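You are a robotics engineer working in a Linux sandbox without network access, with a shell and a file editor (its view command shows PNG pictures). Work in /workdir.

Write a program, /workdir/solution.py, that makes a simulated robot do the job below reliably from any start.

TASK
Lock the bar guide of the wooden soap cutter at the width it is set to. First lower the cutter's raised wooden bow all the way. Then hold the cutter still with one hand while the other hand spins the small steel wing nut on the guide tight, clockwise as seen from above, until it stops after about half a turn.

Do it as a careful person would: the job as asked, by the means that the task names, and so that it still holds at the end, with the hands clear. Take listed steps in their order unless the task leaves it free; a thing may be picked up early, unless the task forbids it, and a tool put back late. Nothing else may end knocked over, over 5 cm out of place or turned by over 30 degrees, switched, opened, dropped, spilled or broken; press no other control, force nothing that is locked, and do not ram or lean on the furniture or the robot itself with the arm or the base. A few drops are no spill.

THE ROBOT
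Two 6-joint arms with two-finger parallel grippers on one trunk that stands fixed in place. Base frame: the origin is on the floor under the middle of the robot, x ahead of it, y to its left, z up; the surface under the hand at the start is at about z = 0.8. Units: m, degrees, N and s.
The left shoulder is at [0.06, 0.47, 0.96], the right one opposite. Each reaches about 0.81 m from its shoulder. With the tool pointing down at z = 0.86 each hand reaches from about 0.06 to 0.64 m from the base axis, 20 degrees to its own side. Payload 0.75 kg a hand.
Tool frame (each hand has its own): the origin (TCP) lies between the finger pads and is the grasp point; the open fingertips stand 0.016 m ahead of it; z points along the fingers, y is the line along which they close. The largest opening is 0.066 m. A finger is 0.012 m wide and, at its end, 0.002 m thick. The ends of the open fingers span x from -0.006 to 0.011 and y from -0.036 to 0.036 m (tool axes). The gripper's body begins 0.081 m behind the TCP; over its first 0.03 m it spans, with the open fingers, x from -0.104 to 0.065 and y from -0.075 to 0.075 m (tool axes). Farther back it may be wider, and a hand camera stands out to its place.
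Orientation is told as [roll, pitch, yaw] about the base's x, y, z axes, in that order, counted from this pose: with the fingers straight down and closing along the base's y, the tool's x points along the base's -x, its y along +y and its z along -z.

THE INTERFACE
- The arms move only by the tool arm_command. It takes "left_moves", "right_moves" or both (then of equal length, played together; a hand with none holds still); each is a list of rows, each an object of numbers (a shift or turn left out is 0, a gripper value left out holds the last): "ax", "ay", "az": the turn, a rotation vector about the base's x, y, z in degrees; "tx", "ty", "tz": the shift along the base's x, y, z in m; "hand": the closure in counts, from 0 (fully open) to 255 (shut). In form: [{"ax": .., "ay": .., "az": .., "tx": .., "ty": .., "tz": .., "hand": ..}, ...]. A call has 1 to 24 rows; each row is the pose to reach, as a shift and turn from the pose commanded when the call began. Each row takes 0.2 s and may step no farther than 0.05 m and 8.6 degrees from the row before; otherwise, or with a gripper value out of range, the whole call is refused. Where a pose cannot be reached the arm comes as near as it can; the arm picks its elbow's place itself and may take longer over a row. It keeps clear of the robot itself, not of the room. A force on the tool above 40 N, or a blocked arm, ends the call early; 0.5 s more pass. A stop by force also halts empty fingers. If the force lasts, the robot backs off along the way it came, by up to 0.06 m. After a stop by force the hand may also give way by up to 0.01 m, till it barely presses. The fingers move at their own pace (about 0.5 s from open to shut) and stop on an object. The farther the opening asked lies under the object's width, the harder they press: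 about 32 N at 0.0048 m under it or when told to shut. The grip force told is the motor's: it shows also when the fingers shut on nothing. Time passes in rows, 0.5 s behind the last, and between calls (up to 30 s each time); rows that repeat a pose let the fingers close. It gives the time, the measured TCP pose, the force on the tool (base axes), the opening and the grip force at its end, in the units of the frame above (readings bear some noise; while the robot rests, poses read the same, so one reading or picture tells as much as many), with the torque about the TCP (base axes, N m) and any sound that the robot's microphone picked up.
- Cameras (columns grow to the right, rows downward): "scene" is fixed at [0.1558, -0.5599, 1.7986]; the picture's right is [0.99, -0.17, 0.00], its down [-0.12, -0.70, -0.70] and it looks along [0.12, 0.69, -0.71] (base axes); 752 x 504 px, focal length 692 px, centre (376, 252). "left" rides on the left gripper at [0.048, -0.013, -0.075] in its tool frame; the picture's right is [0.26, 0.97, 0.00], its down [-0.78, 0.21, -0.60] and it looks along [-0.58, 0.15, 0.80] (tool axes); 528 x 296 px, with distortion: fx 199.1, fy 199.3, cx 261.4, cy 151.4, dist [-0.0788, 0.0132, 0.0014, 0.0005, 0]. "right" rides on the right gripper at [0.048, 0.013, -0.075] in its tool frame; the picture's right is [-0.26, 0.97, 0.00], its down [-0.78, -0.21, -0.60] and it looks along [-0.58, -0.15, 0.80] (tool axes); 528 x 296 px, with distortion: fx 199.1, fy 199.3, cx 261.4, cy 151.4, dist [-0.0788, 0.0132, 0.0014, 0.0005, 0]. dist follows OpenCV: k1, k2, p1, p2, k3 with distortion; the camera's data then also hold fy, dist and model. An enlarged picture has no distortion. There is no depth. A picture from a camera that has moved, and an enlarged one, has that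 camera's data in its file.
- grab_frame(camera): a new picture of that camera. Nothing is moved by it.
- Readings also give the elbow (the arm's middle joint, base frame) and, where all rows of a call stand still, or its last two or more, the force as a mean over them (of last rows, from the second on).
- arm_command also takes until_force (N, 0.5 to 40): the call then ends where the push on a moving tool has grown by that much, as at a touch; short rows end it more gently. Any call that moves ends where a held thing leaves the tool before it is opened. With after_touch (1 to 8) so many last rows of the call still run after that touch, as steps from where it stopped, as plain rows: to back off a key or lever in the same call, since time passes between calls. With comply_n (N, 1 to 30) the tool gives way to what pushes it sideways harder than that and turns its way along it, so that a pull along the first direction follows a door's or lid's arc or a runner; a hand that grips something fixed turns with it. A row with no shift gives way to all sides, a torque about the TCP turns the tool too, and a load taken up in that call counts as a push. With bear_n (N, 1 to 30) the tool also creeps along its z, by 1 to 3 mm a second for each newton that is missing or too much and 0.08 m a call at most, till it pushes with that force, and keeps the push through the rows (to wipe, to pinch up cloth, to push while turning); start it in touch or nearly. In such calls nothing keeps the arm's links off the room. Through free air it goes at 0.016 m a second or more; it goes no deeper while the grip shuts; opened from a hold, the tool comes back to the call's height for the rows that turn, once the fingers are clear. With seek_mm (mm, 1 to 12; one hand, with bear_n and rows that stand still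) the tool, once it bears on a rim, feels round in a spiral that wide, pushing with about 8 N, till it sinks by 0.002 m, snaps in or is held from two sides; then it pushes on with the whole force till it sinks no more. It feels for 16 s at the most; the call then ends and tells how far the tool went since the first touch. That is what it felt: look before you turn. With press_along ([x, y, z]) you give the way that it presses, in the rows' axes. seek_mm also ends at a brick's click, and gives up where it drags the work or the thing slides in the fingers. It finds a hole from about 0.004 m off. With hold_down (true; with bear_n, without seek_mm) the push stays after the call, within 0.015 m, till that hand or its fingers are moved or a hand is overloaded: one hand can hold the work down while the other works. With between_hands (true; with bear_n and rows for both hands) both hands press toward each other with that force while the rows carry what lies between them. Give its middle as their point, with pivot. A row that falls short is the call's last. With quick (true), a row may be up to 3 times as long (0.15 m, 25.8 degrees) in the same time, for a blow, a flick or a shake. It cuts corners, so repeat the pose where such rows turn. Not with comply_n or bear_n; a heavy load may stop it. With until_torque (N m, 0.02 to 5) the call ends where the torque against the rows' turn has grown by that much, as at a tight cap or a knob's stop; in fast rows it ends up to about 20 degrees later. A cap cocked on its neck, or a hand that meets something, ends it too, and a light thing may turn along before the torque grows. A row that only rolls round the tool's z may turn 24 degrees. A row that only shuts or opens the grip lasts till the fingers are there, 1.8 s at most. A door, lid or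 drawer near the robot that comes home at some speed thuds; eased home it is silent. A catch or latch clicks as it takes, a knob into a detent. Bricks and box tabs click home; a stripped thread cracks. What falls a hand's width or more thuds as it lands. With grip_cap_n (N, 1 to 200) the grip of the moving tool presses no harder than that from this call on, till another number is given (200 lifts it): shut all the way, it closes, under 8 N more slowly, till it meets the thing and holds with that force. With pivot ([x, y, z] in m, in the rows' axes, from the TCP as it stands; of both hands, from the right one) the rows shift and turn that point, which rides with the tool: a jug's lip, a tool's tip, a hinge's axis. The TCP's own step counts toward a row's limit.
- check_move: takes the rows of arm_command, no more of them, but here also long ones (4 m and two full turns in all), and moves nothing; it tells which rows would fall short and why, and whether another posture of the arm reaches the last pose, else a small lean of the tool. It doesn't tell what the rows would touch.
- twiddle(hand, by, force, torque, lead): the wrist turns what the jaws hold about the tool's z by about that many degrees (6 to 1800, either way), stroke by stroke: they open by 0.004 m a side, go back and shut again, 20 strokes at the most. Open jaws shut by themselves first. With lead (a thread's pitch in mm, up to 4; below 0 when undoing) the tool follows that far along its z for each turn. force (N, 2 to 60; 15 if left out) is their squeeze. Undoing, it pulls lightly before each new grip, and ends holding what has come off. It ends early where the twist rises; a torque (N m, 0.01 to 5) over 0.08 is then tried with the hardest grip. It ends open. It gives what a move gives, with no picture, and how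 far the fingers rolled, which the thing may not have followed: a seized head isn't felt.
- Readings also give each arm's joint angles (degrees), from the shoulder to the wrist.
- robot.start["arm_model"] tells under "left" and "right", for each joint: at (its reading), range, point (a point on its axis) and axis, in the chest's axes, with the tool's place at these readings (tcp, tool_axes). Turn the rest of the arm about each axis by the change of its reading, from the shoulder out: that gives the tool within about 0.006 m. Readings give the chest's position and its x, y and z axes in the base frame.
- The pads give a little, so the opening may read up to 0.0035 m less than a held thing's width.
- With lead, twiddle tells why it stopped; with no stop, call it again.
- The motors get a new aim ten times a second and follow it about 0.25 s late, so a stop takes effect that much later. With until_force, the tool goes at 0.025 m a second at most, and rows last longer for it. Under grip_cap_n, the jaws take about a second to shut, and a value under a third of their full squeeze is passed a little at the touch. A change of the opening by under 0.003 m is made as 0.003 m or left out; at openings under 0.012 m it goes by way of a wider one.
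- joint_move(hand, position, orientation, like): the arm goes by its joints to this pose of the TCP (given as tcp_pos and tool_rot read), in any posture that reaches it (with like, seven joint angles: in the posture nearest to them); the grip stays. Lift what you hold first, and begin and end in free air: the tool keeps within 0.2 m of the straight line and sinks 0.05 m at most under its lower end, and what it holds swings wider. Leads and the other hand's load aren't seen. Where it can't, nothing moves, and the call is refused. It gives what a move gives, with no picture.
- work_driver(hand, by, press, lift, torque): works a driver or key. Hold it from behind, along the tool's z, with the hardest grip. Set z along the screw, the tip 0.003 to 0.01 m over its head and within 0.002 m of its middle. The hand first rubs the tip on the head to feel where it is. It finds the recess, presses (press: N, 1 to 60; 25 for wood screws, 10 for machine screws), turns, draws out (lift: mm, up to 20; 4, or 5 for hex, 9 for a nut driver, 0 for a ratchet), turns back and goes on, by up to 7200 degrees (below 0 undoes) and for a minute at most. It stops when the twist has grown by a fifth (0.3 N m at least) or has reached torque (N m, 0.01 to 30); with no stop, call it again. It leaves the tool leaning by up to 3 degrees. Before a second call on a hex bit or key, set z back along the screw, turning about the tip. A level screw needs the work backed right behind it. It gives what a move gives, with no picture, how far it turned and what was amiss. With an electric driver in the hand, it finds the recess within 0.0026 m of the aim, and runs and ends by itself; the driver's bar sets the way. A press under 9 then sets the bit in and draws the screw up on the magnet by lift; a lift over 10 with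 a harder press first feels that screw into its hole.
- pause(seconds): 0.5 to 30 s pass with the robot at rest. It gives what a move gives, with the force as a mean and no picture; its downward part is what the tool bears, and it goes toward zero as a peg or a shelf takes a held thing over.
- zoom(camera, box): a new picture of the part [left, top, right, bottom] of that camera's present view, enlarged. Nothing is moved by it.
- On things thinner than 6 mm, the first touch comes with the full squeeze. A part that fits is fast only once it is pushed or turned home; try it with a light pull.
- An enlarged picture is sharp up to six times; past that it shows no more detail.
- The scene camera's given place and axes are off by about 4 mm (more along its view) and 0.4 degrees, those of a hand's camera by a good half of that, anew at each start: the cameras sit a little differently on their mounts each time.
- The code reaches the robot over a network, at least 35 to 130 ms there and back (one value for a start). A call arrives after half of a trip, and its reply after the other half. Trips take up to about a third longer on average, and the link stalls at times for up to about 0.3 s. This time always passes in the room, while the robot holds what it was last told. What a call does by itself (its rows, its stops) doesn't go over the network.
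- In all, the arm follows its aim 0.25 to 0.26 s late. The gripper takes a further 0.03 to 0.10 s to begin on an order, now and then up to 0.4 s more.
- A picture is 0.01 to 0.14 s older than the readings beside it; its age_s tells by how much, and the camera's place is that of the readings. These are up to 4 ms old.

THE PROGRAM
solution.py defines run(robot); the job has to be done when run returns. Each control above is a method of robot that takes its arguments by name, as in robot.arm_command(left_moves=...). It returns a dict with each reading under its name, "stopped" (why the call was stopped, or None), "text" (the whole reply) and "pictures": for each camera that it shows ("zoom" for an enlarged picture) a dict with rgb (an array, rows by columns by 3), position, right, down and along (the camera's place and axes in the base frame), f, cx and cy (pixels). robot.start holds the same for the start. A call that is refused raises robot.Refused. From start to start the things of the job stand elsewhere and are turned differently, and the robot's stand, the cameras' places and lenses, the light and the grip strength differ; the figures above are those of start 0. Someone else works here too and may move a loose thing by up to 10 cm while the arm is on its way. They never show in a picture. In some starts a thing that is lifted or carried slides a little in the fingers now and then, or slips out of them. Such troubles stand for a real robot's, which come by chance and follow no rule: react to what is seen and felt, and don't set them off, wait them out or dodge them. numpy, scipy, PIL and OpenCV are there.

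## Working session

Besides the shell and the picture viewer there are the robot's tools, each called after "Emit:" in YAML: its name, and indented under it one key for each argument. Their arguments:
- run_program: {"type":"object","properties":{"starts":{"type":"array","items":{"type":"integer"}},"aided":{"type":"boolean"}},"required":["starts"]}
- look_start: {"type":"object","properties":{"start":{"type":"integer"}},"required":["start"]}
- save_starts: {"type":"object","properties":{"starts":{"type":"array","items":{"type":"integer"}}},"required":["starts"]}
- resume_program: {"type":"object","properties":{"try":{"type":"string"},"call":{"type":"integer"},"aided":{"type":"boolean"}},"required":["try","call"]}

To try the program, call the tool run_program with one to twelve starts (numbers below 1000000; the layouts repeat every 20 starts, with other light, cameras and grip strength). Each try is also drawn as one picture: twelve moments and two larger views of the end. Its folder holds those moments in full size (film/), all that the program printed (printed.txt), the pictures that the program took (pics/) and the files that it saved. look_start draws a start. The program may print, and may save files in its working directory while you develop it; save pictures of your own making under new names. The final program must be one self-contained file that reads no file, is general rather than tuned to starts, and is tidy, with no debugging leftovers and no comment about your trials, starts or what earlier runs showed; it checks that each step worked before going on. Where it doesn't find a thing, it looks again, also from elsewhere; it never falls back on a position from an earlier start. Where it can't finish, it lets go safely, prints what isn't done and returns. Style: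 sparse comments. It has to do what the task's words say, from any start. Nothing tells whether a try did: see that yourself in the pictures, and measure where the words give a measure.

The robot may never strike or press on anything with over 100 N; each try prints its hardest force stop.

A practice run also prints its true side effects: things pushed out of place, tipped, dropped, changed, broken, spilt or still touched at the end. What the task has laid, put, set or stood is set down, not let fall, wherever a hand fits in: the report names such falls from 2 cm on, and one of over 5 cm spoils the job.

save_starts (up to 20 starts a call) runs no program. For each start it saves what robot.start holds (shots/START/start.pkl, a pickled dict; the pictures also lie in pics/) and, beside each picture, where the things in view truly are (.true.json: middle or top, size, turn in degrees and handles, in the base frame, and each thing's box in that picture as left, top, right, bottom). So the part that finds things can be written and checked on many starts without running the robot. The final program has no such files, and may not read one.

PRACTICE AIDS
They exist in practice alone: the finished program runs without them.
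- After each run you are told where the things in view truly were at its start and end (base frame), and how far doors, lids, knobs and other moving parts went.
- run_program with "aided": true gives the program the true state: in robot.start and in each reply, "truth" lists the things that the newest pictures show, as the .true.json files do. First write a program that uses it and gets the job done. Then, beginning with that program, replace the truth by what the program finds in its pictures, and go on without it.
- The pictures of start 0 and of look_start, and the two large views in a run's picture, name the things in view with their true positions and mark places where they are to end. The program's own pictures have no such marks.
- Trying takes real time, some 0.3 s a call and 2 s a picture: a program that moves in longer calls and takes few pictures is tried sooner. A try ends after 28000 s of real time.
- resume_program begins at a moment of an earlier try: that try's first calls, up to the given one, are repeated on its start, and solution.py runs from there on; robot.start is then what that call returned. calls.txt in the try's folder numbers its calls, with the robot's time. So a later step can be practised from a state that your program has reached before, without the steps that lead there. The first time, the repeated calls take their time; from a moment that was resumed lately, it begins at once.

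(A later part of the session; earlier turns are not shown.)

```bash
cd /workdir; sed -n 1,480p solution.py
```

```text
"""Lower the soap cutter's bow, hold the cutter by its fence and spin the wing nut tight."""
from collections import namedtuple
from dataclasses import dataclass, replace
from itertools import product

import cv2
import numpy as np
from scipy.ndimage import gaussian_filter1d, map_coordinates
from scipy.spatial.transform import Rotation

MM = 0.001
X, Y, Z = np.eye(3)
DOWN = np.diag([-1.0, 1.0, -1.0])
TABLE = 0.8


def turn(vector):
    """Rotation matrix of a rotation vector in degrees."""
    return Rotation.from_rotvec(vector, degrees=True).as_matrix()


def turn_vector(matrix):
    return Rotation.from_matrix(matrix).as_rotvec(degrees=True)


def norm(v):
    return np.linalg.norm(v, axis=-1)


def unit(v):
    return v / norm(v)[..., None]


def spin(axis, degrees):
    return turn(np.multiply.outer(degrees, axis).reshape(-1, 3)).reshape(np.shape(degrees) + (3, 3))


def grid(*axes):
    return np.array(np.meshgrid(*axes, indexing="ij"), float).reshape(len(axes), -1).T


def centred(angle, period):
    return (angle + period / 2) % period - period / 2


# ---------------------------------------------------------------- the cutter's shape
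# Its frame: origin on the table under the nut, x along the bed to the guide's end, y to the hinge.

HINGE = np.array([-89, 81, 40]) * MM
NUT = np.array([0, 0, 58.5]) * MM
BOW_RAISED = 68.0
ROUNDING = 2 * MM
# Boxes, in mm and degrees: bed, fence, guide, two feet, two hinge blocks, and the lowered bow's post, beam and arm.
Part = namedtuple("Part", "centre size lean kind")
PARTS = [
    Part((-221.7, -1.0, 32.2), (263, 126, 27.6), (0, 0, 0), "board"),
    Part((-224.1, 54.5, 78.0), (258, 15.4, 76), (0, 0, 0), "board"),
    Part((-24.6, -1.0, 32.2), (122.7, 125.6, 27.6), (0, 0, 0), "board"),
    Part((-96.2, -8.5, 10.2), (62, 203, 20.4), (0, 0, 0), "foot"),
    Part((-304.0, 0.0, 10.2), (58, 164, 20.4), (0, 0, 0), "foot"),
    Part((-105.5, 81.0, 35.0), (11.5, 27, 30), (0, 0, 0), "board"),
    Part((-72.2, 81.0, 35.0), (11.5, 27, 30), (0, 0, 0), "board"),
    Part((-88.6, 80.6, 105.3), (19, 17, 151), (0, 0, 0), "bow"),
    Part((-83.5, -8.1, 142.7), (17.7, 188.7, 32), (5.1, 0.3, 1.8), "bow"),
    Part((-85.3, -84.4, 78.5), (24, 12, 112), (-2.8, 3.6, 0), "bow"),
]
FENCE, BEAM = 1, 8
CENTRES = np.array([p.centre for p in PARTS]) * MM
HALVES = np.array([p.size for p in PARTS]) * MM / 2
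LEANS = turn([p.lean for p in PARTS])
IN_BOW = np.array([p.kind == "bow" for p in PARTS])
IS_FOOT = np.array([p.kind == "foot" for p in PARTS])
CORNERS = np.array(list(product((-1, 1), repeat=3)))


def edge_samples():
    """Points along all edges, in their part's axes: part, point and the two face normals."""
    rows = []
    for part, axis, a, b in product(range(len(PARTS)), range(3), (-1, 1), (-1, 1)):
        span = HALVES[part, axis] - (16 * MM if IS_FOOT[part] else 4 * MM)
        along, first, second = np.roll(np.eye(3), -axis, axis=0) * [[1], [a], [b]]
        for t in np.linspace(-span, span, max(0, int(span / (2.5 * MM)) + 1)):
            rows.append((part, t * along + (first + second) * (HALVES[part] - ROUNDING), first, second))
    return [np.array(column) for column in zip(*rows)]


EDGE_PART, *EDGE_VECTORS = edge_samples()


@dataclass(frozen=True)
class Cutter:
    axes: np.ndarray
    origin: np.ndarray
    bow: float
    support: float = 0.0
    edges: int = 0
    bow_edges: int = 0

    @property
    def evidence(self):
        return self.edges * self.support

    def point(self, local):
        return self.origin + local @ self.axes.T

    def boxes(self):
        swing = turn(-self.bow * X)
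        centres = np.where(IN_BOW[:, None], (CENTRES - HINGE) @ swing.T + HINGE, CENTRES)
        return self.point(centres), self.axes @ np.where(IN_BOW[:, None, None], swing @ LEANS, LEANS)

    def corners(self):
        centres, axes = self.boxes()
        return centres[:, None] + np.einsum("bij,bkj->bki", axes, CORNERS * HALVES[:, None])

    def in_boxes(self, points):
        centres, axes = self.boxes()
        return np.einsum("...bi,bij->...bj", points[..., None, :] - centres, axes)

    def distance(self, points):
        """Distance from each point to each part."""
        return norm(np.maximum(np.abs(self.in_boxes(points)) - HALVES, 0))

    def outline(self, eye):
        """Outline points in sight of the eye: place, outward direction and part."""
        centres, axes = self.boxes()
        points, first, second = (np.einsum("nij,nj->ni", axes[EDGE_PART], v) for v in EDGE_VECTORS)
        points = points + centres[EDGE_PART]
        a, b = ((eye - points) * first).sum(1), ((eye - points) * second).sum(1)
        rim = a * b < 0
        outward = unit(first * np.abs(b)[:, None] + second * np.abs(a)[:, None])[rim]
        points = points[rim] + ROUNDING * outward
        start = self.in_boxes(points + 1.5 * MM * outward)
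        ray = self.in_boxes(eye) - start + 1e-12
        near, far = (-HALVES - start) / ray, (HALVES - start) / ray
        enter, leave = np.minimum(near, far).max(2), np.maximum(near, far).min(2)
        free = ~(leave > np.maximum(enter, 0)).any(1)
        return points[free], outward[free], EDGE_PART[rim][free]

    def moved(self, vector=np.zeros(3), shift=np.zeros(3), about=None):
        about = self.origin if about is None else about
        rotation = turn(vector)
        return replace(self, axes=rotation @ self.axes, origin=about + rotation @ (self.origin - about) + shift)


# ---------------------------------------------------------------- seeing

class View:
    def __init__(self, picture, correction=0.0):
        self.eye = np.array(picture["position"], float) + correction
        self.axes = np.array([picture[k] for k in ("right", "down", "along")], float)
        self.focal = np.array([picture["f"], picture.get("fy", picture["f"])])
        self.centre = np.array([picture["cx"], picture["cy"]]) - 0.5
        self.lens = picture.get("dist", np.zeros(5))
        rgb = cv2.GaussianBlur(picture["rgb"].astype(np.float32), (0, 0), 0.7) + 8
        self.size = np.array(rgb.shape[1::-1])
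        red, green, blue = np.moveaxis(rgb, 2, 0)
        yellow = np.minimum((red + green) / 2, 1.6 * green)
        blue = blue * np.clip(np.percentile(yellow / blue, 20), 0.9, 1.2)
        self.light, self.tint = rgb.mean(2), yellow - blue
        self.shade, self.warmth = np.log(self.light), np.log(yellow / blue)
        self.wood = np.clip((self.warmth - 0.35) / 0.4, 0, 1)
        grey = (self.warmth < 0.3).astype(np.float32)
        dark = cv2.medianBlur(grey * (rgb.max(2) < 0.42 * np.percentile(rgb, 95)), 5)
        self.black = grey * cv2.morphologyEx(dark, cv2.MORPH_CLOSE, np.ones((45, 45)))  # the robot, with its sheen

    def project(self, points):
        local = (points - self.eye) @ self.axes.T
        flat = local[..., :2] / np.maximum(local[..., 2:], 5 * MM)
        r2 = np.minimum((flat ** 2).sum(-1, keepdims=True), 4)
        return self.centre + self.focal * flat * (1 + self.lens[0] * r2 + self.lens[1] * r2 ** 2)

    def ray(self, pixel):
        flat = bent = (pixel - self.centre) / self.focal
        for _ in range(6):
            r2 = min(flat @ flat, 4)
            flat = bent / (1 + self.lens[0] * r2 + self.lens[1] * r2 ** 2)
        return unit(np.append(flat, 1) @ self.axes)

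    def on_level(self, pixel, height):
        ray = self.ray(pixel)
        return self.eye + ray * (height - self.eye[2]) / min(ray[2], -0.05)

    def holds(self, pixels):
        return ((pixels > 1) & (pixels < self.size - 2)).all(-1)

    def sample(self, image, pixels):
        return map_coordinates(image, [pixels[..., 1], pixels[..., 0]], order=1, mode="nearest")

    def contrast(self, points, along, gap):
        """The step in shade and in warmth across lines through the points, from their right to their left."""
        pixels = self.project(points)
        left = gap * unit((self.project(points + 0.1 * MM * along) - pixels)[..., ::-1] * [1, -1] + 1e-9)
        return np.stack([self.sample(image, pixels + left) - self.sample(image, pixels - left)
                         for image in (self.shade, self.warmth)], -1)


def best_shift(view, cutter, reach, shrink=3):
    """Score and picture shift, of up to reach pixels, that lay the cutter's shape best on the wood."""
    wood = cv2.resize(view.wood - 0.25 * (1 - view.black), None, fx=1 / shrink, fy=1 / shrink,
                      interpolation=cv2.INTER_AREA)
    pad = reach // shrink
    shape = np.zeros(np.array(wood.shape) + 2 * pad, np.uint8)
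    for corners in cutter.corners()[~IS_FOOT]:
        dense = (corners[:, None, None] + np.linspace(0, 1, 9)[:, None]
                 * (corners[None, :, None] - corners[:, None, None])).reshape(-1, 3)
        dense = dense[unit(dense - view.eye) @ view.axes[2] > 0.35]
        if len(dense):
            pixels = np.round((view.project(dense) + 0.5) / shrink - 0.5 + pad).astype(np.int32)
            cv2.fillConvexPoly(shape, cv2.convexHull(pixels), 1)
    scores = cv2.matchTemplate(shape.astype(np.float32), wood, cv2.TM_CCORR)
    _, score, _, where = cv2.minMaxLoc(scores)
    return score, (pad - np.array(where)) * shrink


def find_edges(view, cutter, reach):
    """For each outline point in the picture: how far outward, in pixels, the strongest edge lies."""
    points, outward, parts = cutter.outline(view.eye)
    pixels = view.project(points)
    slopes = np.stack([view.project(points + 0.1 * MM * e) - pixels for e in (X, Y, Z)], 1) / (0.1 * MM)
    along = np.einsum("ni,nij->nj", np.cross(outward, points - view.eye), slopes)
    normal = unit(along[:, ::-1] * [1, -1] + 1e-12)
    normal *= np.sign(np.einsum("ni,nij,nj->n", outward, slopes, normal))[:, None]
    steps = np.arange(-reach - 1, reach + 1.01, 0.5)
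    line = pixels[:, None] + steps[:, None] * normal[:, None]
    shown = (view.holds(pixels) & ((points - view.eye) @ view.axes[2] > 0.03)
             & (IS_FOOT[parts] | (view.sample(view.black, pixels - (reach + 1) * normal) < 0.5)))
    tint, light = view.sample(view.tint, line), view.sample(view.light, line)
    tint_slope, light_slope = gaussian_filter1d([tint, light], 1.2, order=1, mode="nearest") * 2
    strength = (1.5 * np.maximum(-tint_slope, 0) + 0.4 * np.abs(light_slope)) / (light.mean(1, keepdims=True) + 20)
    peak = np.argmax((strength * (1 - 0.4 * (steps / steps[-1]) ** 2))[:, 1:-1], 1) + 1
    before, top, after = (strength[np.arange(len(peak)), peak + k] for k in (-1, 0, 1))
    offset = steps[peak] + 0.25 * (before - after) / np.minimum(before + after - 2 * top, -1e-6)
    weight = np.clip((top - 0.02) / 0.08, 0, 1) * (top >= before) * (top >= after)
    gradient = np.einsum("nij,nj->ni", slopes, normal)
    return [v[shown] for v in (points, gradient, np.clip(offset, -reach, reach), weight, parts)]


def fit(view, cutter, about, spread, reaches=(12, 8, 6, 4, 3, 2, 2)):
    """Fit the outline to the edges; spread limits the turn (degrees), the shift and the bow's angle."""
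    total, stiffness = np.zeros(7), np.diag(1 / np.square(spread))
    for reach in reaches:
        points, gradient, offset, weight, parts = find_edges(view, cutter, reach)
        swing = np.cross(points - cutter.point(HINGE), cutter.axes[:, 0]) * IN_BOW[parts, None]
        slope = np.column_stack([np.radians(np.cross(points - about, gradient)), gradient,
                                 np.radians((swing * gradient).sum(1))])
        step = np.zeros(7)
        for width in np.geomspace(reach, max(0.6, reach / 5), 5):
            trust = 0.3 * weight / (1 + ((offset - slope @ step) / width) ** 2) ** 2 / max(1, reach / 4) ** 2
            step = np.linalg.solve(slope.T @ (trust[:, None] * slope) + stiffness,
                                   slope.T @ (trust * offset) - stiffness @ total)
        total += step
        cutter = replace(cutter.moved(step[:3], step[3:6], about), bow=cutter.bow + step[6])
    _, _, offset, weight, parts = find_edges(view, cutter, 4)
    hits = (np.abs(offset) < 1.3) & (weight > 0.3) & ~IS_FOOT[parts]
    return replace(cutter, support=hits.sum() / max((~IS_FOOT[parts]).sum(), 1), edges=hits.sum(),
                   bow_edges=hits[IN_BOW[parts]].sum())


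def best_of(fits):
    return max(fits, key=lambda cutter: cutter.evidence, default=None)


def fit_on_table(view, cutter):
    return fit(view, cutter, cutter.origin, [0.5, 0.5, 10, 0.05, 0.05, 0.005, 10])


def search(view, hint=None):
    """Best fit of the cutter anywhere on the table, its bow at any angle, or None."""
    blobs = cv2.morphologyEx((view.wood > 0.7).astype(np.uint8), cv2.MORPH_CLOSE, np.ones((7, 7), np.uint8))
    _, _, stats, middles = cv2.connectedComponentsWithStats(blobs)
    seeds = [view.on_level(middles[i], TABLE + 0.05) for i in np.argsort(-stats[1:, 4]) + 1 if stats[i, 4] > 150]
    seeds = [s for s in seeds if 0.05 < s[0] < 0.9 and abs(s[1]) < 0.7][:2]
    middle = np.array([-0.13, 0, 0.05])

    def slide(cutter, reach):
        score, shift = best_shift(view, cutter, reach)
        old = cutter.point(middle)
        return score, cutter.moved(shift=view.on_level(view.project(old) + shift, old[2]) - old)

    guesses = []
    for seed, yaw, bow in product(seeds, range(0, 360, 8), (0, BOW_RAISED)):
        axes = turn(yaw * Z)
        guesses.append(slide(slide(Cutter(axes, seed - axes @ middle, bow), 150)[1], 30))
    guesses.sort(key=lambda g: -g[0])
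    found = best_of(fit_on_table(view, fit_on_table(view, guess)) for _, guess in guesses[:8])
    return best_of(fit_on_table(view, replace(guess, bow=bow))
                   for guess in (found, hint) if guess for bow in np.linspace(0, BOW_RAISED, 7))


def fit_from_hand(view, cutter, tcp, doubts=(1, 0.6, 0.3)):
    """The cutter's pose as a hand's camera sees it, which takes in that arm's hidden errors.

    For each doubt, fits start from poses scattered that widely round the best one so far.
    """
    spread = np.array([4, 4, 4, 0.012, 0.012, 0.012, 2])
    random = np.random.default_rng(0)

    def merit(found):
        shift = found.point((tcp - cutter.origin) @ cutter.axes) - tcp
        error = np.append(turn_vector(found.axes @ cutter.axes.T), shift) / spread[:6]
        return found.evidence * np.exp(-0.02 * error @ error)

    def aligned(guess):
        old = view.project(tcp)
        new = old + best_shift(view, guess, 45)[1]
        return guess.moved(np.degrees(np.cross(view.ray(old), view.ray(new))), about=view.eye)

    best, fits = cutter, []
    for doubt in doubts:
        errors = 0.6 * doubt * spread[:6] * np.vstack([np.zeros(6), random.normal(size=(7, 6))])
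        guesses = [replace(best.moved(error[:3], error[3:], tcp), bow=cutter.bow) for error in errors]
        if doubt >= 1:
            guesses += [aligned(guess) for guess in guesses]
        fits += [fit(view, fit(view, guess, tcp, spread), tcp, spread, (4, 3, 2, 2)) for guess in guesses]
        best = max(fits, key=merit)
    return best


def ring(radius, height, count):
    """Points and directions of a level circle about the nut's axis."""
    spokes = spin(Z, np.linspace(0, 360, count, endpoint=False)) @ X
    return (radius * spokes + height * Z) * MM, np.cross(Z, spokes)


def rod(start, end, eye, count):
    """Points and directions of both sides of a wing's rounded rim."""
    points = np.linspace(start, end, count, axis=-2) * MM
    along = np.broadcast_to(unit(end - start)[..., None, :], points.shape)
    side = 1.4 * MM * unit(np.cross(along, points - eye))
    return join([(points + side, along), (points - side, along)])


def join(lines):
    return [np.concatenate(column, -2) for column in zip(*lines)]


def fit_nut(view, cutter):
    """The cutter shifted so that its nut fits a close picture, the wings' angle, and how well they fit."""
    def scores(lines, shifts):
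        steps = view.contrast(cutter.point(lines[0]) + shifts[..., None, :], lines[1] @ cutter.axes.T, 1.5)
        return np.tanh(2.5 * norm(steps)).mean(-1)

    sight = np.array([*view.axes[:2], unit(cutter.point(NUT) - view.eye)]) * MM
    washer_hub_stud = join([ring(11, 47.5, 36), ring(5, 56.7, 8), ring(2.6, 67.5, 8)])
    for aside, deep in ((np.linspace(-7, 7, 47), (-4, 0, 4)), (np.linspace(-0.3, 0.3, 5), range(-3, 4))):
        shifts = grid(aside, aside, deep) @ sight
        fits = scores(washer_hub_stud, shifts)
        cutter = cutter.moved(shift=shifts[fits.argmax()])
    angles = np.arange(0, 180, 1.5)
    eye = (view.eye - cutter.origin) @ cutter.axes
    lines = [[np.broadcast_to(v, angles.shape + v.shape) for v in ring(2.6, 67.5, 12)]]
    for wing in (spin(Z, angles) @ X, -spin(Z, angles) @ X):
        lines.append(rod(4 * wing + 63 * Z, 12.5 * wing + 63 * Z, eye, 9))
        lines.append(rod(13 * wing + 52 * Z, 13 * wing + 61 * Z, eye, 4))
    aside = np.linspace(-1.8, 1.8, 13)
    wing_fits = scores(join(lines), (grid(aside, aside, [0]) @ sight)[:, None]).max(0)
    return cutter, angles[wing_fits.argmax()], min(fits.max(), wing_fits.max())


def mount_error(view, tool, opening):
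    """How far a hand's camera sits from its given place, in the tool's axes, by the outline of the open fingers."""
    corners = np.array([(11.8, 6, 1), (8.4, 0.2, 16), (-1.6, 0.1, 16), (-3.6, 0, 1)]) * MM + opening / 2 * Y
    lines = []
    for finger in (corners[::-1], corners * [1, -1, 1]):
        for start, end in zip(finger, finger[1:]):
            edge = end - start
            lines.append((start + np.linspace(0.1, 0.9, 8)[:, None] * edge, np.tile(unit(edge), (8, 1))))
    points, along = (v @ tool.axes.T for v in join(lines))
    error = np.zeros(3)
    for reach, count in ((7, 15), (1, 9)):
        errors = error + grid(*[np.linspace(-reach, reach, count)] * 3) * MM
        steps = view.contrast(tool.place + points - (errors @ tool.axes.T)[:, None], along, 1.0)
        fits = np.tanh(2 * steps[..., 0]).mean(-1)
        error = errors[fits.argmax()]
    return error if fits.max() > 0.55 else np.zeros(3)


# ---------------------------------------------------------------- the arms' shape

Pose = namedtuple("Pose", "place axes")
UPPER_ARM, FOREARM, HAND_LENGTH = 0.3058, 0.30, 0.2
STRAIGHT_WRIST = turn(90 * Y)
# Base, shoulder (from upright), elbow (from straight), forearm roll, wrist bend, tool roll.
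LOWEST = np.array([-110, -60, 18, -120, 20, -172])
HIGHEST = np.array([110, 76, 155, 120, 123, 172])
# Balls in the tool's axes (x, y, z, radius): rail, camera, the box opposite it, motor.
BODY = np.array([(x, y, -94, 14) for x in (-11, 11) for y in range(-63, 64, 18)]
                + [(50, -13, -85, 17), (50, 13, -85, 17), (32, 0, -92, 14), (-42, 0, -120, 20)]
                + [(x, y, z, 18) for x, z in ((-89, -115), (-68, -125)) for y in (-11, 11)]
                + [(0, 0, z, 34) for z in (-130, -165, -200)]) * MM
FINGER = np.array([(4, 2, 12, 4), (3, 4, 0, 6), (2, 6, -14, 8), (1, 8, -30, 11)]
                  + [(x, y, z, 13) for x in (-8, 8) for y, z in ((12, -50), (24, -38), (12, -70), (28, -65))]) * MM


def joints_for(shoulder, pose):
    """Joint angles, elbow up, for one pose or an array of poses."""
    wrist = pose.place - HAND_LENGTH * pose.axes[..., 2] - shoulder
    length = np.clip(norm(wrist), 0.05, UPPER_ARM + FOREARM)
    rise = np.arctan2(wrist[..., 2], norm(wrist[..., :2]))
    upper, fore = (np.arccos(np.clip((a * a + length ** 2 - b * b) / (2 * a * length), -1, 1))
                   for a, b in ((UPPER_ARM, FOREARM), (FOREARM, UPPER_ARM)))
    base = np.arctan2(wrist[..., 1], wrist[..., 0])
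    forearm = spin(Z, np.degrees(base)) @ spin(Y, np.degrees(fore - rise))
    m = forearm.swapaxes(-1, -2) @ pose.axes @ STRAIGHT_WRIST.T
    return np.degrees(np.stack([base, np.pi / 2 - rise - upper, upper + fore, np.arctan2(m[..., 1, 0], -m[..., 2, 0]),
                                np.arccos(np.clip(m[..., 0, 0], -1, 1)), np.arctan2(m[..., 0, 1], m[..., 0, 2])], -1))


def pose_for(shoulder, joints):
    base, lift, elbow, roll, bend, twist = np.moveaxis(joints, -1, 0)
    upper = spin(Z, base) @ spin(Y, lift - 90)
    fore = upper @ spin(Y, elbow)
    axes = fore @ spin(X, roll) @ spin(Y, bend) @ spin(X, twist) @ STRAIGHT_WRIST
    return Pose(shoulder + UPPER_ARM * upper[..., 0] + FOREARM * fore[..., 0] + HAND_LENGTH * axes[..., 2], axes)


def joint_room(joints):
    """Degrees left to the nearest joint limit."""
    return np.minimum(joints - LOWEST, HIGHEST - joints).min(-1)


def ease(joints):
    """Like joint_room, but wary of a stretched elbow, at which the joints' friction reads as a large force."""
    return np.minimum(joint_room(joints), joints[..., 2] - 30)


def hand_balls(pose, opening=None):
    """Centres and radii of the hand's balls; with the fingers if their opening is given."""
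    balls = BODY
    if opening is not None:
        finger = FINGER + [0, opening / 2, 0, 0]
        balls = np.vstack([BODY, finger, finger * [1, -1, 1, 1]])
    return pose.place[..., None, :] + np.einsum("...ij,nj->...ni", pose.axes, balls[:, :3]), balls[:, 3]


def lowest_point(pose):
    centres, radii = hand_balls(pose)
    return (centres[..., 2] - radii).min(-1)


def clearance(cutter, pose, opening=None):
    centres, radii = hand_balls(pose, opening)
    return (np.minimum(cutter.distance(centres).min(-1), centres[..., 2] - TABLE) - radii).min(-1)


# ---------------------------------------------------------------- moving

OPEN = 0.066


class Setback(Exception):
    """A step went otherwise than it should."""


def between(start, end, share):
    return Pose(start.place + share * (end.place - start.place),
                turn(share * turn_vector(end.axes @ start.axes.T)) @ start.axes)


def backed_off(pose, distance):
    return Pose(pose.place - distance * pose.axes[..., 2], pose.axes)


def raised(pose, height):
    return Pose(pose.place + height * Z, pose.axes)


def rolled(pose, angle):
    return Pose(pose.place, pose.axes @ turn(angle * Z))


class Arm:
    """One arm: its readings, and its aim, which is the pose last commanded."""

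    def __init__(self, robot, side):
        self.robot, self.side = robot, side
        self.shoulder = np.array(robot.start["chest position"]) + robot.start["arm_model"][side]["point"][1]
        self.read(robot.start)
        self.aim = self.pose
        view = View(robot.start["pictures"][side])
```

```bash
cd /workdir; sed -n 480,960p solution.py
```

```text
        view = View(robot.start["pictures"][side])
        self.camera = Pose((view.eye - self.pose.place) @ self.pose.axes, view.axes @ self.pose.axes)
        self.mount = mount_error(view, self.pose, self.opening)

    def read(self, reply):
        angles = reply[self.side + "_tool_rot"]
        self.pose = Pose(np.array(reply[self.side + "_tcp_pos"]),
                         Rotation.from_euler("xyz", angles, degrees=True).as_matrix() @ DOWN)
        self.opening = reply[self.side + "_grip_width"]
        self.force = reply[self.side + "_wrist_force"]
        self.roll = self.joints(self.pose)[5]
        self.reply = reply

    @property
    def trail(self):
        return self.pose.place - self.aim.place

    def joints(self, pose):
        return joints_for(self.shoulder, pose)

    def aim_for(self, pose):
        """The aim that takes the tool to this pose if it trails as it does now."""
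        return Pose(pose.place - self.trail, self.aim.axes @ self.pose.axes.T @ pose.axes)

    def play(self, poses, opening=None, step=0.015, swing=7.0, **options):
        """Go through the poses; tells why the arm stopped early, if it did."""
        path = []
        for start, end in zip([self.aim] + poses, poses):
            rows = max(norm(end.place - start.place) / step, norm(turn_vector(end.axes @ start.axes.T)) / swing)
            path += [between(start, end, share) for share in np.linspace(0, 1, int(rows) + 2)[1:]]
        while path:
            call, path = path[:24], path[24:]
            moves = [[*(pose.place - self.aim.place), *turn_vector(pose.axes @ self.aim.axes.T)] for pose in call]
            rows = [dict(zip(("tx", "ty", "tz", "ax", "ay", "az"), map(float, move))) for move in moves]
            if opening is not None:
                rows[0]["hand"] = round(255 * (1 - opening / OPEN))
            self.read(self.robot.arm_command(**{self.side + "_moves": rows}, **options))
            self.aim = self.pose if self.reply["stopped"] else call[-1]
            if self.reply["stopped"]:
                break
        return self.reply["stopped"]

    def move(self, *arguments, **options):
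        if stop := self.play(*arguments, **options):
            raise Setback(stop)

    def move_by_joints(self, pose):
        """Unlike rows, this makes the aim known exactly."""
        angles = Rotation.from_matrix(pose.axes @ DOWN).as_euler("xyz", degrees=True)
        self.read(self.robot.joint_move(hand=self.side, position=pose.place.tolist(), orientation=angles.tolist()))
        self.aim = self.pose if self.reply["stopped"] else pose

    def view(self):
        return View(self.robot.grab_frame(camera=self.side)["pictures"][self.side], self.pose.axes @ self.mount)

    def close_view(self, point):
        view, half = self.view(), np.array([80, 45])
        middle = np.clip(view.project(point), half, view.size - half)
        box = [int(v) for v in (*(middle - half), *(middle + half))]
        return View(self.robot.zoom(camera=self.side, box=box)["pictures"]["zoom"], self.pose.axes @ self.mount)

    def sight(self, cutter, poses):
        """Share of the cutter's corners that the hand's camera would have in view beside the fingers."""
        corners = np.einsum("nki,nij->nkj", cutter.corners().reshape(-1, 3) - poses.place[:, None], poses.axes)
        right, down, ahead = np.moveaxis((corners - self.camera.place) @ self.camera.axes.T, -1, 0)
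        aside = np.abs(right)
        return ((aside < 1.3 * ahead) & (down > -0.75 * ahead) & (down < 0.3 * (ahead - aside))).mean(1)


# ---------------------------------------------------------------- planning

FINGERTIP = np.array([4, 0, 11]) * MM
# Places along the beam and their merit: leverage grows toward its free end, where the tip may slip off.
PUSH_PLACES = {-0.075: 0, -0.06: 6, -0.035: 3.5, -0.01: 1}
RUN_UP = 11.0
LOOKOUT = 0.06
CLUTTER = TABLE + 0.135


def tool_axes(cutter, pitch, lean, roll):
    return cutter.axes @ spin(X, pitch) @ spin(Y, lean) @ spin(Z, roll) @ DOWN


def push_pose(cutter, stance, bow):
    """The shut fingers' tip on the top of the bow's beam. A stance: place along the beam, pitch, lean, roll."""
    along, *angles = np.moveaxis(stance, -1, 0)
    axes = tool_axes(cutter, *angles)
    across = 0.012 * axes[..., 2] @ cutter.axes[:, 0]
    on_beam = np.stack([across, along, 0 * along + HALVES[BEAM, 2] + 0.005], -1) @ LEANS[BEAM].T + CENTRES[BEAM]
    return Pose(cutter.point(HINGE + (on_beam - HINGE) @ turn(-bow * X).T) - axes @ FINGERTIP, axes)


def push_path(cutter, first, last, bows):
    shares = np.clip(np.asarray(bows) / max(cutter.bow, 20), 0, 1)
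    return [push_pose(cutter, last + share * (first - last), bow) for share, bow in zip(shares, bows)]


def plan_push(arm, cutter, along):
    """Merit, first and last stance of the best way for this arm to push the bow down at this place."""
    lasts = grid([along], range(-70, 71, 10), range(-70, 71, 10), range(-180, 180, 30))
    # The tip creeps outward along the beam, so that friction helps the bow round.
    firsts = lasts + [0.02, 0, 0, 0]
    ready = push_pose(cutter, firsts, cutter.bow + RUN_UP)
    lookout = backed_off(ready, LOOKOUT)

    def merits(bow, pose, *others):
        face = cutter.axes @ turn(-bow * X) @ LEANS[BEAM]
        across, _, outward = np.moveaxis(pose.axes[..., 2] @ face, -1, 0)
        skew = np.degrees(np.arctan2(np.maximum(outward + 0.26, 0), np.abs(across)))
        joints = np.array([arm.joints(p) for p in (pose, *others)])
        free = (joint_room(joints).min(0) > 0) & (clearance(replace(cutter, bow=bow), pose) > 0.03)
        free &= lowest_point(pose) > CLUTTER
        return np.where(free, np.minimum(ease(joints).min(0), 22) - 0.15 * skew, -np.inf)

    early = merits(cutter.bow, push_pose(cutter, firsts, cutter.bow), ready, lookout)
    early += 12 * np.minimum(arm.sight(cutter, lookout), 0.6)
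    gaps = np.minimum(clearance(cutter, ready, 0), clearance(cutter, lookout, OPEN))
    early[(gaps < 0.015) | (lowest_point(ready) < CLUTTER)] = -np.inf
    late = merits(0, push_pose(cutter, lasts, 0)) - 0.02 * np.abs(lasts[:, 1:3]).sum(1) + PUSH_PLACES[along]
    first, last = grid(np.argsort(-early)[:200], np.argsort(-late)[:1000]).astype(int).T
    merit = early[first] + late[last] - 0.04 * norm(lasts[last] - lasts[first])
    best = np.argsort(-merit)[:1500]
    merit, first, last = merit[best], firsts[first[best]], lasts[last[best]]
    bows = np.linspace(cutter.bow, 0, 6)
    path = push_path(cutter, first, last, bows)
    merit += 0.5 * np.min([merits(bow, pose) for bow, pose in zip(bows[1:], path[1:])], 0)
    merit[np.abs(np.diff([arm.joints(pose) for pose in path], axis=0)).max((0, 2)) > 40] = -np.inf
    return merit.max(), first[merit.argmax()], last[merit.argmax()]


def fence_pose(cutter, stance):
    """The tool astride the fence. A stance: place along the fence, pitch, lean, roll."""
    along, *angles = np.moveaxis(stance, -1, 0)
    place = np.multiply.outer(along, X) + CENTRES[FENCE] + (HALVES[FENCE, 2] - 0.012) * Z
    return Pose(cutter.point(place), tool_axes(cutter, *angles))


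def plan_hold(arm, cutter):
    stances = grid((-0.095, -0.075, -0.055, -0.035), range(-15, 16, 5), range(-55, 11, 5), (0, 180))
    poses = fence_pose(cutter, stances)
    joints = np.array([arm.joints(poses), arm.joints(backed_off(poses, LOOKOUT))])
    merit = (np.minimum(ease(joints).min(0), 22) - 0.8 * np.abs(stances[:, 1]) - 0.1 * np.abs(stances[:, 2] + 10)
             - 40 * stances[:, 0] + 8 * np.minimum(arm.sight(cutter, backed_off(poses, 0.04)), 0.6))
    merit[(joint_room(joints).min(0) < 0) | (clearance(cutter, poses) < 0.015)] = -np.inf
    return merit.max(), stances[merit.argmax()]


def nut_pose(cutter, pitch, lean, roll):
    """The tool over the nut, which lies on its roll axis; at a roll of the wings' angle the pads face them."""
    axes = tool_axes(cutter, pitch, lean, roll)
    slant = norm(np.cross(axes[..., 2], cutter.axes[:, 2]))
    return Pose(cutter.point(NUT + np.multiply.outer(0.004 * slant, Z)) - 0.0107 * axes[..., 2], axes)


def plan_nut(arm, cutter):
    """Merit, pitch and lean of the most upright stance in which the hand can roll freely over the nut."""
    stances = grid(range(-36, 37, 3), range(0, 43, 2))
    poses = nut_pose(cutter, stances[:, :1], stances[:, 1:], np.arange(0, 360, 20.0))
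    joints = np.array([arm.joints(poses), arm.joints(backed_off(poses, LOOKOUT))])[:, :, 0] * [1, 1, 1, 1, 1, 0]
    merit = np.minimum(ease(joints[0]), 14) + 0.5 * np.minimum(ease(joints).min(0), 24) - 0.8 * norm(stances)
    merit[(joint_room(joints).min(0) < 0) | (clearance(cutter, poses).min(1) < 0.012)] = -np.inf
    return merit.max(), stances[merit.argmax()]


def route(arm, cutter, goal):
    """Poses from the arm's aim to the goal, by its joints, and arched as far as the cutter needs."""
    shares = np.linspace(0, 1, 25)[1:, None]
    start, end = arm.joints(arm.aim), arm.joints(goal)
    straight = pose_for(arm.shoulder, start + shares * (end - start))
    best = None
    for arch in (0, 0.03, 0.06, 0.1, 0.14):
        path = Pose(straight.place + arch * np.sin(np.pi * shares) ** 0.7 * Z, straight.axes)
        if best is not None and joint_room(arm.joints(path)).min() < 0:
            break
        gaps = clearance(cutter, path, arm.opening)
        best = path
        if gaps.min() > min(0.05, gaps[0] - 0.002, gaps[-1] - 0.002):
            break
    return [Pose(*pair) for pair in zip(*best)][1::2]


# ---------------------------------------------------------------- the job

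# Stations: place, yaw and pitch of the left hand, mirrored for the right.
REST = (0.28, 0.42, 1.15, 0, 0)
ASIDE = (0.2, 0.62, 1.15, 0, 0)
SURVEYS = [(0.2, 0.25, 1.2, -30, -12), (0.28, 0.33, 1.2, -45, -15)]
NUT_OPENING = 0.024
HOVER = 0.025
HALF_TURN = 180.0


def anchored(cutter, seen, tcp):
    """The cutter as it stands, shifted to where it lies for a hand that has seen it so."""
    return replace(cutter, origin=tcp - cutter.axes @ seen.axes.T @ (tcp - seen.origin))


def apart(one, other):
    return norm(one.corners()[~IN_BOW] - other.corners()[~IN_BOW]).max()


class Job:
    def __init__(self, robot):
        self.robot = robot
        self.arms = [Arm(robot, side) for side in ("left", "right")]
        self.cutter = None
        self.busy = {}  # the arms that are out at the cutter, each with the opening that lets go
        self.pushes = 0
        self.first_wings = None
        self.turned = 0.0
        self.tight = False

    # ---- finding

    def park(self, arms, station=REST):
        x, y, z, yaw, pitch = station
        for arm in arms:
            side = np.sign(arm.shoulder[1])
            goal = Pose(np.array([x, side * y, z]), spin(Z, side * yaw) @ spin(Y, pitch) @ DOWN)
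            if not np.array_equal(arm.aim.place, goal.place):
                arm.move(route(arm, self.cutter, goal) if self.cutter else [goal], OPEN, step=0.04, swing=8)
                arm.move_by_joints(goal)

    def withdraw(self):
        while self.busy:
            arm, opening = self.busy.popitem()
            arm.play([arm.aim] * 3, opening)
            arm.play([raised(arm.aim, 0.07)])
            self.park([arm])
        self.park(self.arms)

    def look(self):
        """The cutter as the scene camera sees it, or None."""
        found = search(View(self.robot.grab_frame(camera="scene")["pictures"]["scene"]), self.cutter)
        return found if found and found.support > 0.5 and found.edges > 100 else None

    def look_from(self, arm):
        """The cutter as a raised hand's camera sees it, or None."""
        view = arm.view()
        found = search(view, self.cutter)
        found = found and fit_from_hand(view, found, arm.pose.place)
        if not found or found.support < 0.5 or found.edges < 100:
            return None
        level = found.moved(np.degrees(np.cross(found.axes[:, 2], Z)), about=view.eye)
        return level.moved(shift=(TABLE - level.origin[2]) * Z)

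    def find(self):
        """Find the cutter and its bow, with the arms elsewhere and by their own cameras if need be."""
        for station in (REST, ASIDE, *SURVEYS):
            self.park(self.arms, station)
            found = best_of(filter(None, map(self.look_from, self.arms))) if station in SURVEYS else self.look()
            if found and found.bow_edges > 30:
                self.cutter = found
                self.park(self.arms)
                return
        raise Setback("the cutter is not to be seen")

    def viewpoints(self, arm):
        """Offer the hand's present place, then take it to places farther back and rolled aside."""
        yield
        back = backed_off(arm.aim, 0.03)
        for pose in (back, rolled(back, 45), rolled(back, -45)):
            if joint_room(arm.joints(pose)) > 0 and clearance(self.cutter, pose, arm.opening) > 0.012:
                arm.move([back, pose])
                yield

    def see(self, arm, guess):
        for _ in self.viewpoints(arm):
            seen = fit_from_hand(arm.view(), replace(guess, bow=self.cutter.bow), arm.pose.place)
            if seen.support > 0.48 and seen.edges > 20:
                return seen
        raise Setback(f"the {arm.side} hand doesn't see the cutter where it was")

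    def see_nut(self, arm, guess):
        for _ in self.viewpoints(arm):
            seen, wings, quality = fit_nut(arm.close_view(guess.point(NUT)), guess)
            if quality > 0.4:
                return seen, wings
        raise Setback("the wing nut is not to be seen")

    # ---- reaching

    def approach(self, arm, pose, opening):
        """Go to a lookout before the pose and see the cutter from there."""
        self.busy[arm] = opening
        way = route(arm, self.cutter, backed_off(pose, LOOKOUT))
        for leg in (way[:8], way[8:]):
            arm.move(leg, opening, step=0.04, swing=8)
            found = self.look()
            if found and apart(found, self.cutter) > 0.02:
                self.cutter = replace(found, bow=self.cutter.bow)
                raise Setback("the cutter has been moved")
        return self.see(arm, self.cutter)

    def reach(self, arm, seen, goal_of, locate, slack):
        """Bring the tool to its goal as the hand's camera shows it; the slack is in the cutter's axes."""
        free_trail = arm.trail
        for count in range(12):
            goal = goal_of(seen)
            miss = (goal.place - arm.pose.place) @ seen.axes
            if count and np.abs(miss / slack).max() < 0.9 + 0.1 * count:
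                return seen
            arm.move([arm.aim_for(goal)])
            if norm(arm.trail - free_trail) > 0.035:
                break
            seen = locate(arm, seen)
        raise Setback(f"the {arm.side} hand doesn't get to its place")

    # ---- the bow

    def bow_is_down(self):
        """The more often the bow has been pressed home, the likelier a small angle is an error of sight."""
        return self.cutter.bow < 0.6 + 0.5 * self.pushes

    def lower_bow(self):
        plans = [(*plan_push(arm, self.cutter, along), arm) for arm in self.arms for along in PUSH_PLACES]
        merit, first, last, arm = max(plans, key=lambda plan: plan[0])
        if merit == -np.inf:
            raise Setback("the bow is out of reach")
        bows = np.linspace(self.cutter.bow + RUN_UP, 3, int(self.cutter.bow / 8) + 3)
        seen = self.approach(arm, push_pose(self.cutter, first, bows[0]), OPEN)
        cutter = anchored(self.cutter, seen, arm.pose.place)
        self.busy[arm] = 0
        arm.move([arm.aim] * 3, 0)
        for bow in [bows[0], *bows]:
            arm.move([arm.aim_for(push_path(cutter, first, last, [bow])[0])], step=0.012)
            if norm(arm.trail) > 0.06:
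                raise Setback("the bow doesn't give way")
            new = fit_from_hand(arm.view(), replace(seen, bow=min(bow, self.cutter.bow)), arm.pose.place, [0.3])
            shift = anchored(self.cutter, new, arm.pose.place).origin - cutter.origin
            if new.support > 0.45 and new.edges > 50 and norm(shift) < 0.015:
                seen, cutter = new, cutter.moved(shift=0.6 * shift)
        self.press_home(arm)
        self.pushes += 1
        self.withdraw()

    def press_home(self, arm):
        """Lower the aim till the push clearly exceeds the joints' friction."""
        start = arm.trail[2]
        for _ in range(14):
            arm.move([raised(arm.aim, -0.005)], step=0.003)
            if arm.force[2] > 14 or arm.trail[2] > start + 0.035:
                break

    # ---- the guide

    def hold(self, arm):
        merit, stance = plan_hold(arm, self.cutter)
        if merit == -np.inf:
            raise Setback("the cutter's fence is out of reach")
        seen = self.approach(arm, fence_pose(self.cutter, stance), OPEN)
        seen = self.reach(arm, seen, lambda c: backed_off(fence_pose(c, stance), 0.035), self.see, 0.008)
        self.reach(arm, seen, lambda c: fence_pose(c, stance), self.see, np.array([5, 1.5, 3]) * MM)
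        arm.move([arm.aim] * 3, 0, grip_cap_n=20)
        self.check_hold(arm, arm.reply)

    def check_hold(self, arm, reply):
        arm.read(reply)
        if abs(arm.opening - 2 * HALVES[FENCE, 1]) > 0.005:
            raise Setback("the hand has no hold of the cutter's fence")

    def measure_turn(self, arm, guess):
        """See the nut from above and bring the count of its turn up to date."""
        seen, wings = self.see_nut(arm, self.see(arm, guess))
        if self.first_wings is None:
            self.first_wings = wings
        self.turned += centred(self.first_wings - wings - self.turned, HALF_TURN)
        return seen, wings

    def tighten(self, arm, holder):
        merit, stance = plan_nut(arm, self.cutter)
        if merit == -np.inf:
            raise Setback("the wing nut is out of reach")

        def unwound(wings):
            """Of the two rolls that face the wings, the one that leaves the wrist more room to turn."""
            def room(roll):
                twist = arm.joints(nut_pose(self.cutter, *stance, roll))[5]
                return (twist > LOWEST[5] + 5, -twist)
            return max(wings, wings + HALF_TURN, key=room)

        def hover(seen, roll):
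            def goal_of(c):
                return backed_off(nut_pose(c, *stance, roll), HOVER)
            if abs(arm.joints(goal_of(seen))[5] - arm.roll) > 30:
                arm.move(route(arm, self.cutter, arm.aim_for(goal_of(seen))))
            return self.reach(arm, seen, goal_of, self.see, 0.004)

        roll = unwound(90)
        seen = hover(self.approach(arm, nut_pose(self.cutter, *stance, roll), NUT_OPENING), roll)
        seen, wings = self.measure_turn(arm, seen)
        for _ in range(6):
            roll, before = unwound(wings), self.turned
            seen = self.see_nut(arm, hover(seen, roll))[0]
            self.reach(arm, seen, lambda c: nut_pose(c, *stance, roll), lambda *a: self.see_nut(*a)[0],
                       np.array([1.7, 1.7, 3]) * MM)
            self.check_hold(holder, arm.reply)
            felt = self.stroke(arm)
            seen, wings = self.measure_turn(arm, seen)
            at_half_turn, stood_still = abs(centred(self.turned, HALF_TURN)) < 6, self.turned - before < 5
            if self.turned > 120 and sum((felt, at_half_turn, stood_still)) >= 2:
                self.tight = True
                return
        raise Setback("the wing nut hasn't come to a stop")

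    def stroke(self, arm):
        """Pinch the nut, roll it clockwise, let go and rise; tells whether its stop was felt."""
        arm.move([arm.aim] * 3, 0, grip_cap_n=10)
        if not 0.0015 < arm.opening < 0.02:
            raise Setback("the fingers have missed the wing nut")
        held, start = arm.aim, arm.roll
        # The fingers roll well past the nut's stop before they bear hard on its wings.
        angle = min(max(HALF_TURN - self.turned, 0) + 56, HIGHEST[5] - start)
        for _ in range(4):
            path = [rolled(held, a) for a in np.arange(angle, arm.roll - start, -5.9)[::-1]]
            stop = arm.play(path or [arm.aim], swing=8, until_torque=0.2) or ""
            if "left the tool" not in stop:
                break
        angle = arm.roll - start
        self.turned += np.clip(angle - 30, 0, HALF_TURN)
        if stop and "torque" not in stop:
            raise Setback(stop)
        arm.move([rolled(held, angle)] * 3, NUT_OPENING)
        arm.move([backed_off(arm.aim, HOVER + 0.015)])
        return bool(stop)

    def lock_guide(self):
        holder, turner = self.arms if self.cutter.axes[1, 0] < 0 else self.arms[::-1]
        self.hold(holder)
        self.tighten(turner, holder)
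        self.withdraw()

    # ---- the whole

    def undone(self):
        bow = self.cutter is not None and self.bow_is_down()
        return ["lowering the bow"] * (not bow) + ["tightening the wing nut"] * (not self.tight)

    def work(self):
        for _ in range(10):
            try:
                self.withdraw()
                self.find()
                if not self.bow_is_down():
                    self.lower_bow()
                elif not self.tight:
                    self.lock_guide()
                else:
                    return
            except (Setback, self.robot.Refused) as why:
                print("Setback:", why)


def run(robot):
    job = Job(robot)
    job.work()
    try:
        job.withdraw()
    except (Setback, robot.Refused) as why:
        print("The hands may not be clear:", why)
    print("Not done: " + " and ".join(job.undone()) if job.undone() else "The bow is down and the wing nut is tight.")
```

```bash
cd /workdir/runs; ls 022_start139 022_start139/pics | head -120; cat 022_start139/printed.txt; cut -c1-220 022_start139/calls.txt
```

```text
022_start139:
calls.txt
film
film.png
pics
printed.txt
solution.py

022_start139/pics:
000_left.json
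000_left.png
000_right.json
000_right.png
000_scene.json
000_scene.png
006_scene.json
006_scene.png
009_scene.json
009_scene.png
011_scene.json
011_scene.png
012_right.json
012_right.png
016_right.json
016_right.png
018_right.json
018_right.png
020_right.json
020_right.png
023_right.json
023_right.png
025_right.json
025_right.png
027_right.json
027_right.png
030_right.json
030_right.png
032_right.json
032_right.png
034_right.json
034_right.png
037_right.json
037_right.png
039_right.json
039_right.png
041_right.json
041_right.png
052_scene.json
052_scene.png
054_scene.json
054_scene.png
056_scene.json
056_scene.png
057_right.json
057_right.png
060_right.json
060_right.png
062_right.json
062_right.png
065_right.json
065_right.png
069_scene.json
069_scene.png
071_scene.json
071_scene.png
072_left.json
072_left.png
075_left.json
075_left.png
077_left.json
077_left.png
078_left.json
078_left.png
080_left.json
080_left.png
081_zoom.json
081_zoom.png
083_left.json
083_left.png
086_left.json
086_left.png
087_left.json
087_left.png
088_zoom.json
088_zoom.png
090_left.json
090_left.png
091_zoom.json
091_zoom.png
093_left.json
093_left.png
094_zoom.json
094_zoom.png
101_left.json
101_left.png
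102_left.json
102_left.png
103_zoom.json
103_zoom.png
108_left.json
108_left.png
110_left.json
110_left.png
113_left.json
113_left.png
115_left.json
115_left.png
116_left.json
116_left.png
117_zoom.json
117_zoom.png
119_left.json
119_left.png
120_zoom.json
120_zoom.png
122_left.json
122_left.png
124_zoom.json
124_zoom.png
131_left.json
The bow is down and the wing nut is tight.
1 2.4 s arm_command
2 3.2 s joint_move
3 5.0 s arm_command
4 5.8 s joint_move
5 5.9 s grab_frame
6 17.8 s arm_command
7 17.9 s grab_frame
8 22.4 s arm_command
9 22.5 s grab_frame
10 24.8 s grab_frame
11 28.1 s arm_command
12 29.7 s arm_command
13 29.8 s grab_frame
14 31.1 s arm_command
15 31.2 s grab_frame
16 32.6 s arm_command
17 32.7 s grab_frame
18 34.4 s arm_command
19 34.5 s grab_frame
20 36.3 s arm_command
21 36.4 s grab_frame
22 38.1 s arm_command
23 38.2 s grab_frame
24 39.6 s arm_command
25 39.7 s grab_frame
26 41.4 s arm_command
27 41.5 s grab_frame
28 43.0 s arm_command
29 43.1 s grab_frame
30 44.7 s arm_command
31 44.8 s grab_frame
32 46.5 s arm_command
33 46.8 s grab_frame
34 48.4 s arm_command
35 48.5 s grab_frame
36 50.0 s arm_command
37 51.0 s arm_command
38 52.0 s arm_command
39 53.0 s arm_command
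40 54.2 s arm_command
41 55.8 s arm_command
42 58.8 s arm_command
43 59.6 s joint_move
44 59.7 s grab_frame
45 64.3 s arm_command
46 64.4 s grab_frame
47 68.2 s arm_command
48 68.3 s grab_frame
49 70.9 s grab_frame
50 74.2 s arm_command
51 74.3 s grab_frame
52 77.8 s arm_command
53 78.0 s grab_frame
54 81.5 s arm_command
55 81.6 s grab_frame
56 87.0 s arm_command
57 90.3 s arm_command
58 90.4 s grab_frame
59 95.3 s arm_command
60 95.4 s grab_frame
61 97.8 s grab_frame
62 101.1 s arm_command
63 101.2 s grab_frame
64 104.4 s arm_command
65 104.5 s grab_frame
66 106.7 s grab_frame
67 108.6 s grab_frame
68 108.7 s zoom
69 110.6 s arm_command
70 110.7 s grab_frame
71 113.5 s arm_command
72 113.6 s grab_frame
73 115.5 s grab_frame
74 115.6 s zoom
75 117.2 s arm_command
76 117.3 s grab_frame
77 117.4 s zoom
78 118.8 s arm_command
79 118.9 s grab_frame
80 119.0 s zoom
81 121.9 s arm_command
82 127.3 s arm_command
83 128.5 s arm_command
84 129.7 s arm_command
85 129.8 s grab_frame
86 131.4 s grab_frame
87 131.5 s zoom
88 137.6 s arm_command
89 140.6 s arm_command
90 141.7 s arm_command
91 141.8 s grab_frame
92 144.1 s arm_command
93 144.2 s grab_frame
94 146.3 s arm_command
95 146.4 s grab_frame
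96 148.7 s arm_command
97 148.8 s grab_frame
98 150.4 s grab_frame
99 150.6 s zoom
100 152.2 s arm_command
101 152.3 s grab_frame
102 152.4 s zoom
103 154.0 s arm_command
104 154.1 s grab_frame
105 154.2 s zoom
106 157.2 s arm_command
107 166.7 s arm_command
108 169.6 s arm_command
109 170.8 s arm_command
110 172.0 s arm_command
111 172.1 s grab_frame
112 173.8 s grab_frame
113 174.0 s zoom
114 177.7 s arm_command
115 178.7 s arm_command
116 178.8 s grab_frame
117 180.6 s grab_frame
118 180.7 s zoom
119 182.5 s arm_command
120 182.6 s grab_frame
121 182.7 s zoom
122 184.4 s arm_command
123 184.4 s grab_frame
124 184.6 s zoom
125 187.5 s arm_command
126 189.6 s arm_command
127 190.8 s arm_command
128 192.0 s arm_command
129 192.1 s grab_frame
130 194.0 s grab_frame
131 194.1 s zoom
132 196.1 s arm_command
133 197.7 s arm_command
134 202.1 s arm_command
135 203.0 s joint_move
136 204.4 s arm_command
137 206.0 s arm_command
138 209.0 s arm_command
139 209.8 s joint_move
140 209.9 s grab_frame
```

```bash
cd /workdir/runs; ls 022_start138 022_start138/pics | head -120; cat 022_start138/printed.txt; cut -c1-160 022_start138/calls.txt
```

```text
022_start138:
calls.txt
film
film.png
pics
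printed.txt
solution.py

022_start138/pics:
000_left.json
000_left.png
000_right.json
000_right.png
000_scene.json
000_scene.png
006_scene.json
006_scene.png
012_scene.json
012_scene.png
018_left.json
018_left.png
019_right.json
019_right.png
028_scene.json
028_scene.png
035_scene.json
035_scene.png
038_scene.json
038_scene.png
041_scene.json
041_scene.png
042_right.json
042_right.png
046_right.json
046_right.png
048_right.json
048_right.png
050_right.json
050_right.png
053_right.json
053_right.png
055_right.json
055_right.png
057_right.json
057_right.png
060_right.json
060_right.png
062_right.json
062_right.png
064_right.json
064_right.png
067_right.json
067_right.png
069_right.json
069_right.png
071_right.json
071_right.png
084_scene.json
084_scene.png
086_scene.json
086_scene.png
088_scene.json
088_scene.png
089_left.json
089_left.png
091_left.json
091_left.png
094_left.json
094_left.png
098_scene.json
098_scene.png
100_scene.json
100_scene.png
101_right.json
101_right.png
103_right.json
103_right.png
104_right.json
104_right.png
105_right.json
105_right.png
107_zoom.json
107_zoom.png
109_right.json
109_right.png
111_right.json
111_right.png
112_right.json
112_right.png
113_zoom.json
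113_zoom.png
115_right.json
115_right.png
116_zoom.json
116_zoom.png
119_right.json
119_right.png
120_zoom.json
120_zoom.png
127_right.json
127_right.png
128_right.json
128_right.png
129_zoom.json
129_zoom.png
139_scene.json
139_scene.png
Setback: the cutter has been moved
The bow is down and the wing nut is tight.
1 2.4 s arm_command
2 3.2 s joint_move
3 5.3 s arm_command
4 6.1 s joint_move
5 6.2 s grab_frame
6 11.2 s arm_command
7 12.0 s joint_move
8 13.7 s arm_command
9 14.5 s joint_move
10 14.5 s grab_frame
11 19.8 s arm_command
12 20.6 s joint_move
13 23.1 s arm_command
14 23.9 s joint_move
15 23.9 s grab_frame
16 27.3 s grab_frame
17 33.9 s arm_command
18 34.6 s joint_move
19 37.6 s arm_command
20 38.4 s joint_move
21 48.7 s arm_command
22 48.8 s grab_frame
23 52.9 s arm_command
24 54.5 s arm_command
25 59.8 s arm_command
26 60.6 s joint_move
27 60.6 s grab_frame
28 74.2 s arm_command
29 74.3 s grab_frame
30 80.4 s arm_command
31 80.4 s grab_frame
32 84.0 s grab_frame
33 87.8 s arm_command
34 89.5 s arm_command
35 89.5 s grab_frame
36 90.8 s arm_command
37 90.8 s grab_frame
38 92.5 s arm_command
39 92.5 s grab_frame
40 94.6 s arm_command
41 94.6 s grab_frame
42 96.1 s arm_command
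43 96.2 s grab_frame
44 97.9 s arm_command
45 98.0 s grab_frame
46 100.0 s arm_command
47 100.1 s grab_frame
48 101.7 s arm_command
49 101.7 s grab_frame
50 103.3 s arm_command
51 103.4 s grab_frame
52 105.4 s arm_command
53 105.5 s grab_frame
54 107.1 s arm_command
55 107.2 s grab_frame
56 108.7 s arm_command
57 108.8 s grab_frame
58 110.1 s arm_command
59 111.1 s arm_command
60 112.0 s arm_command
61 113.0 s arm_command
62 113.9 s arm_command
63 114.9 s arm_command
64 116.0 s arm_command
65 117.6 s arm_command
66 122.1 s arm_command
67 122.9 s joint_move
68 122.9 s grab_frame
69 129.2 s arm_command
70 129.2 s grab_frame
71 133.1 s arm_command
72 133.1 s grab_frame
73 135.8 s grab_frame
74 138.4 s arm_command
75 138.4 s grab_frame
76 141.1 s arm_command
77 141.1 s grab_frame
78 145.5 s arm_command
79 149.6 s arm_command
80 149.6 s grab_frame
81 154.3 s arm_command
82 154.3 s grab_frame
83 156.8 s grab_frame
84 159.4 s arm_command
85 159.4 s grab_frame
86 161.1 s grab_frame
87 162.7 s grab_frame
88 162.8 s zoom
89 164.5 s arm_command
90 164.6 s grab_frame
91 166.8 s arm_command
92 166.9 s grab_frame
93 168.4 s grab_frame
94 168.5 s zoom
95 170.2 s arm_command
96 170.2 s grab_frame
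97 170.3 s zoom
98 171.8 s arm_command
99 171.8 s grab_frame
100 171.9 s zoom
101 174.7 s arm_command
102 180.5 s arm_command
103 183.8 s arm_command
104 184.9 s arm_command
105 186.1 s arm_command
106 186.1 s grab_frame
107 187.6 s grab_frame
108 187.7 s zoom
109 189.7 s arm_command
110 191.3 s arm_command
111 194.6 s arm_command
112 195.4 s joint_move
113 196.8 s arm_command
114 198.3 s arm_command
115 203.5 s arm_command
116 204.3 s joint_move
117 204.3 s grab_frame
```

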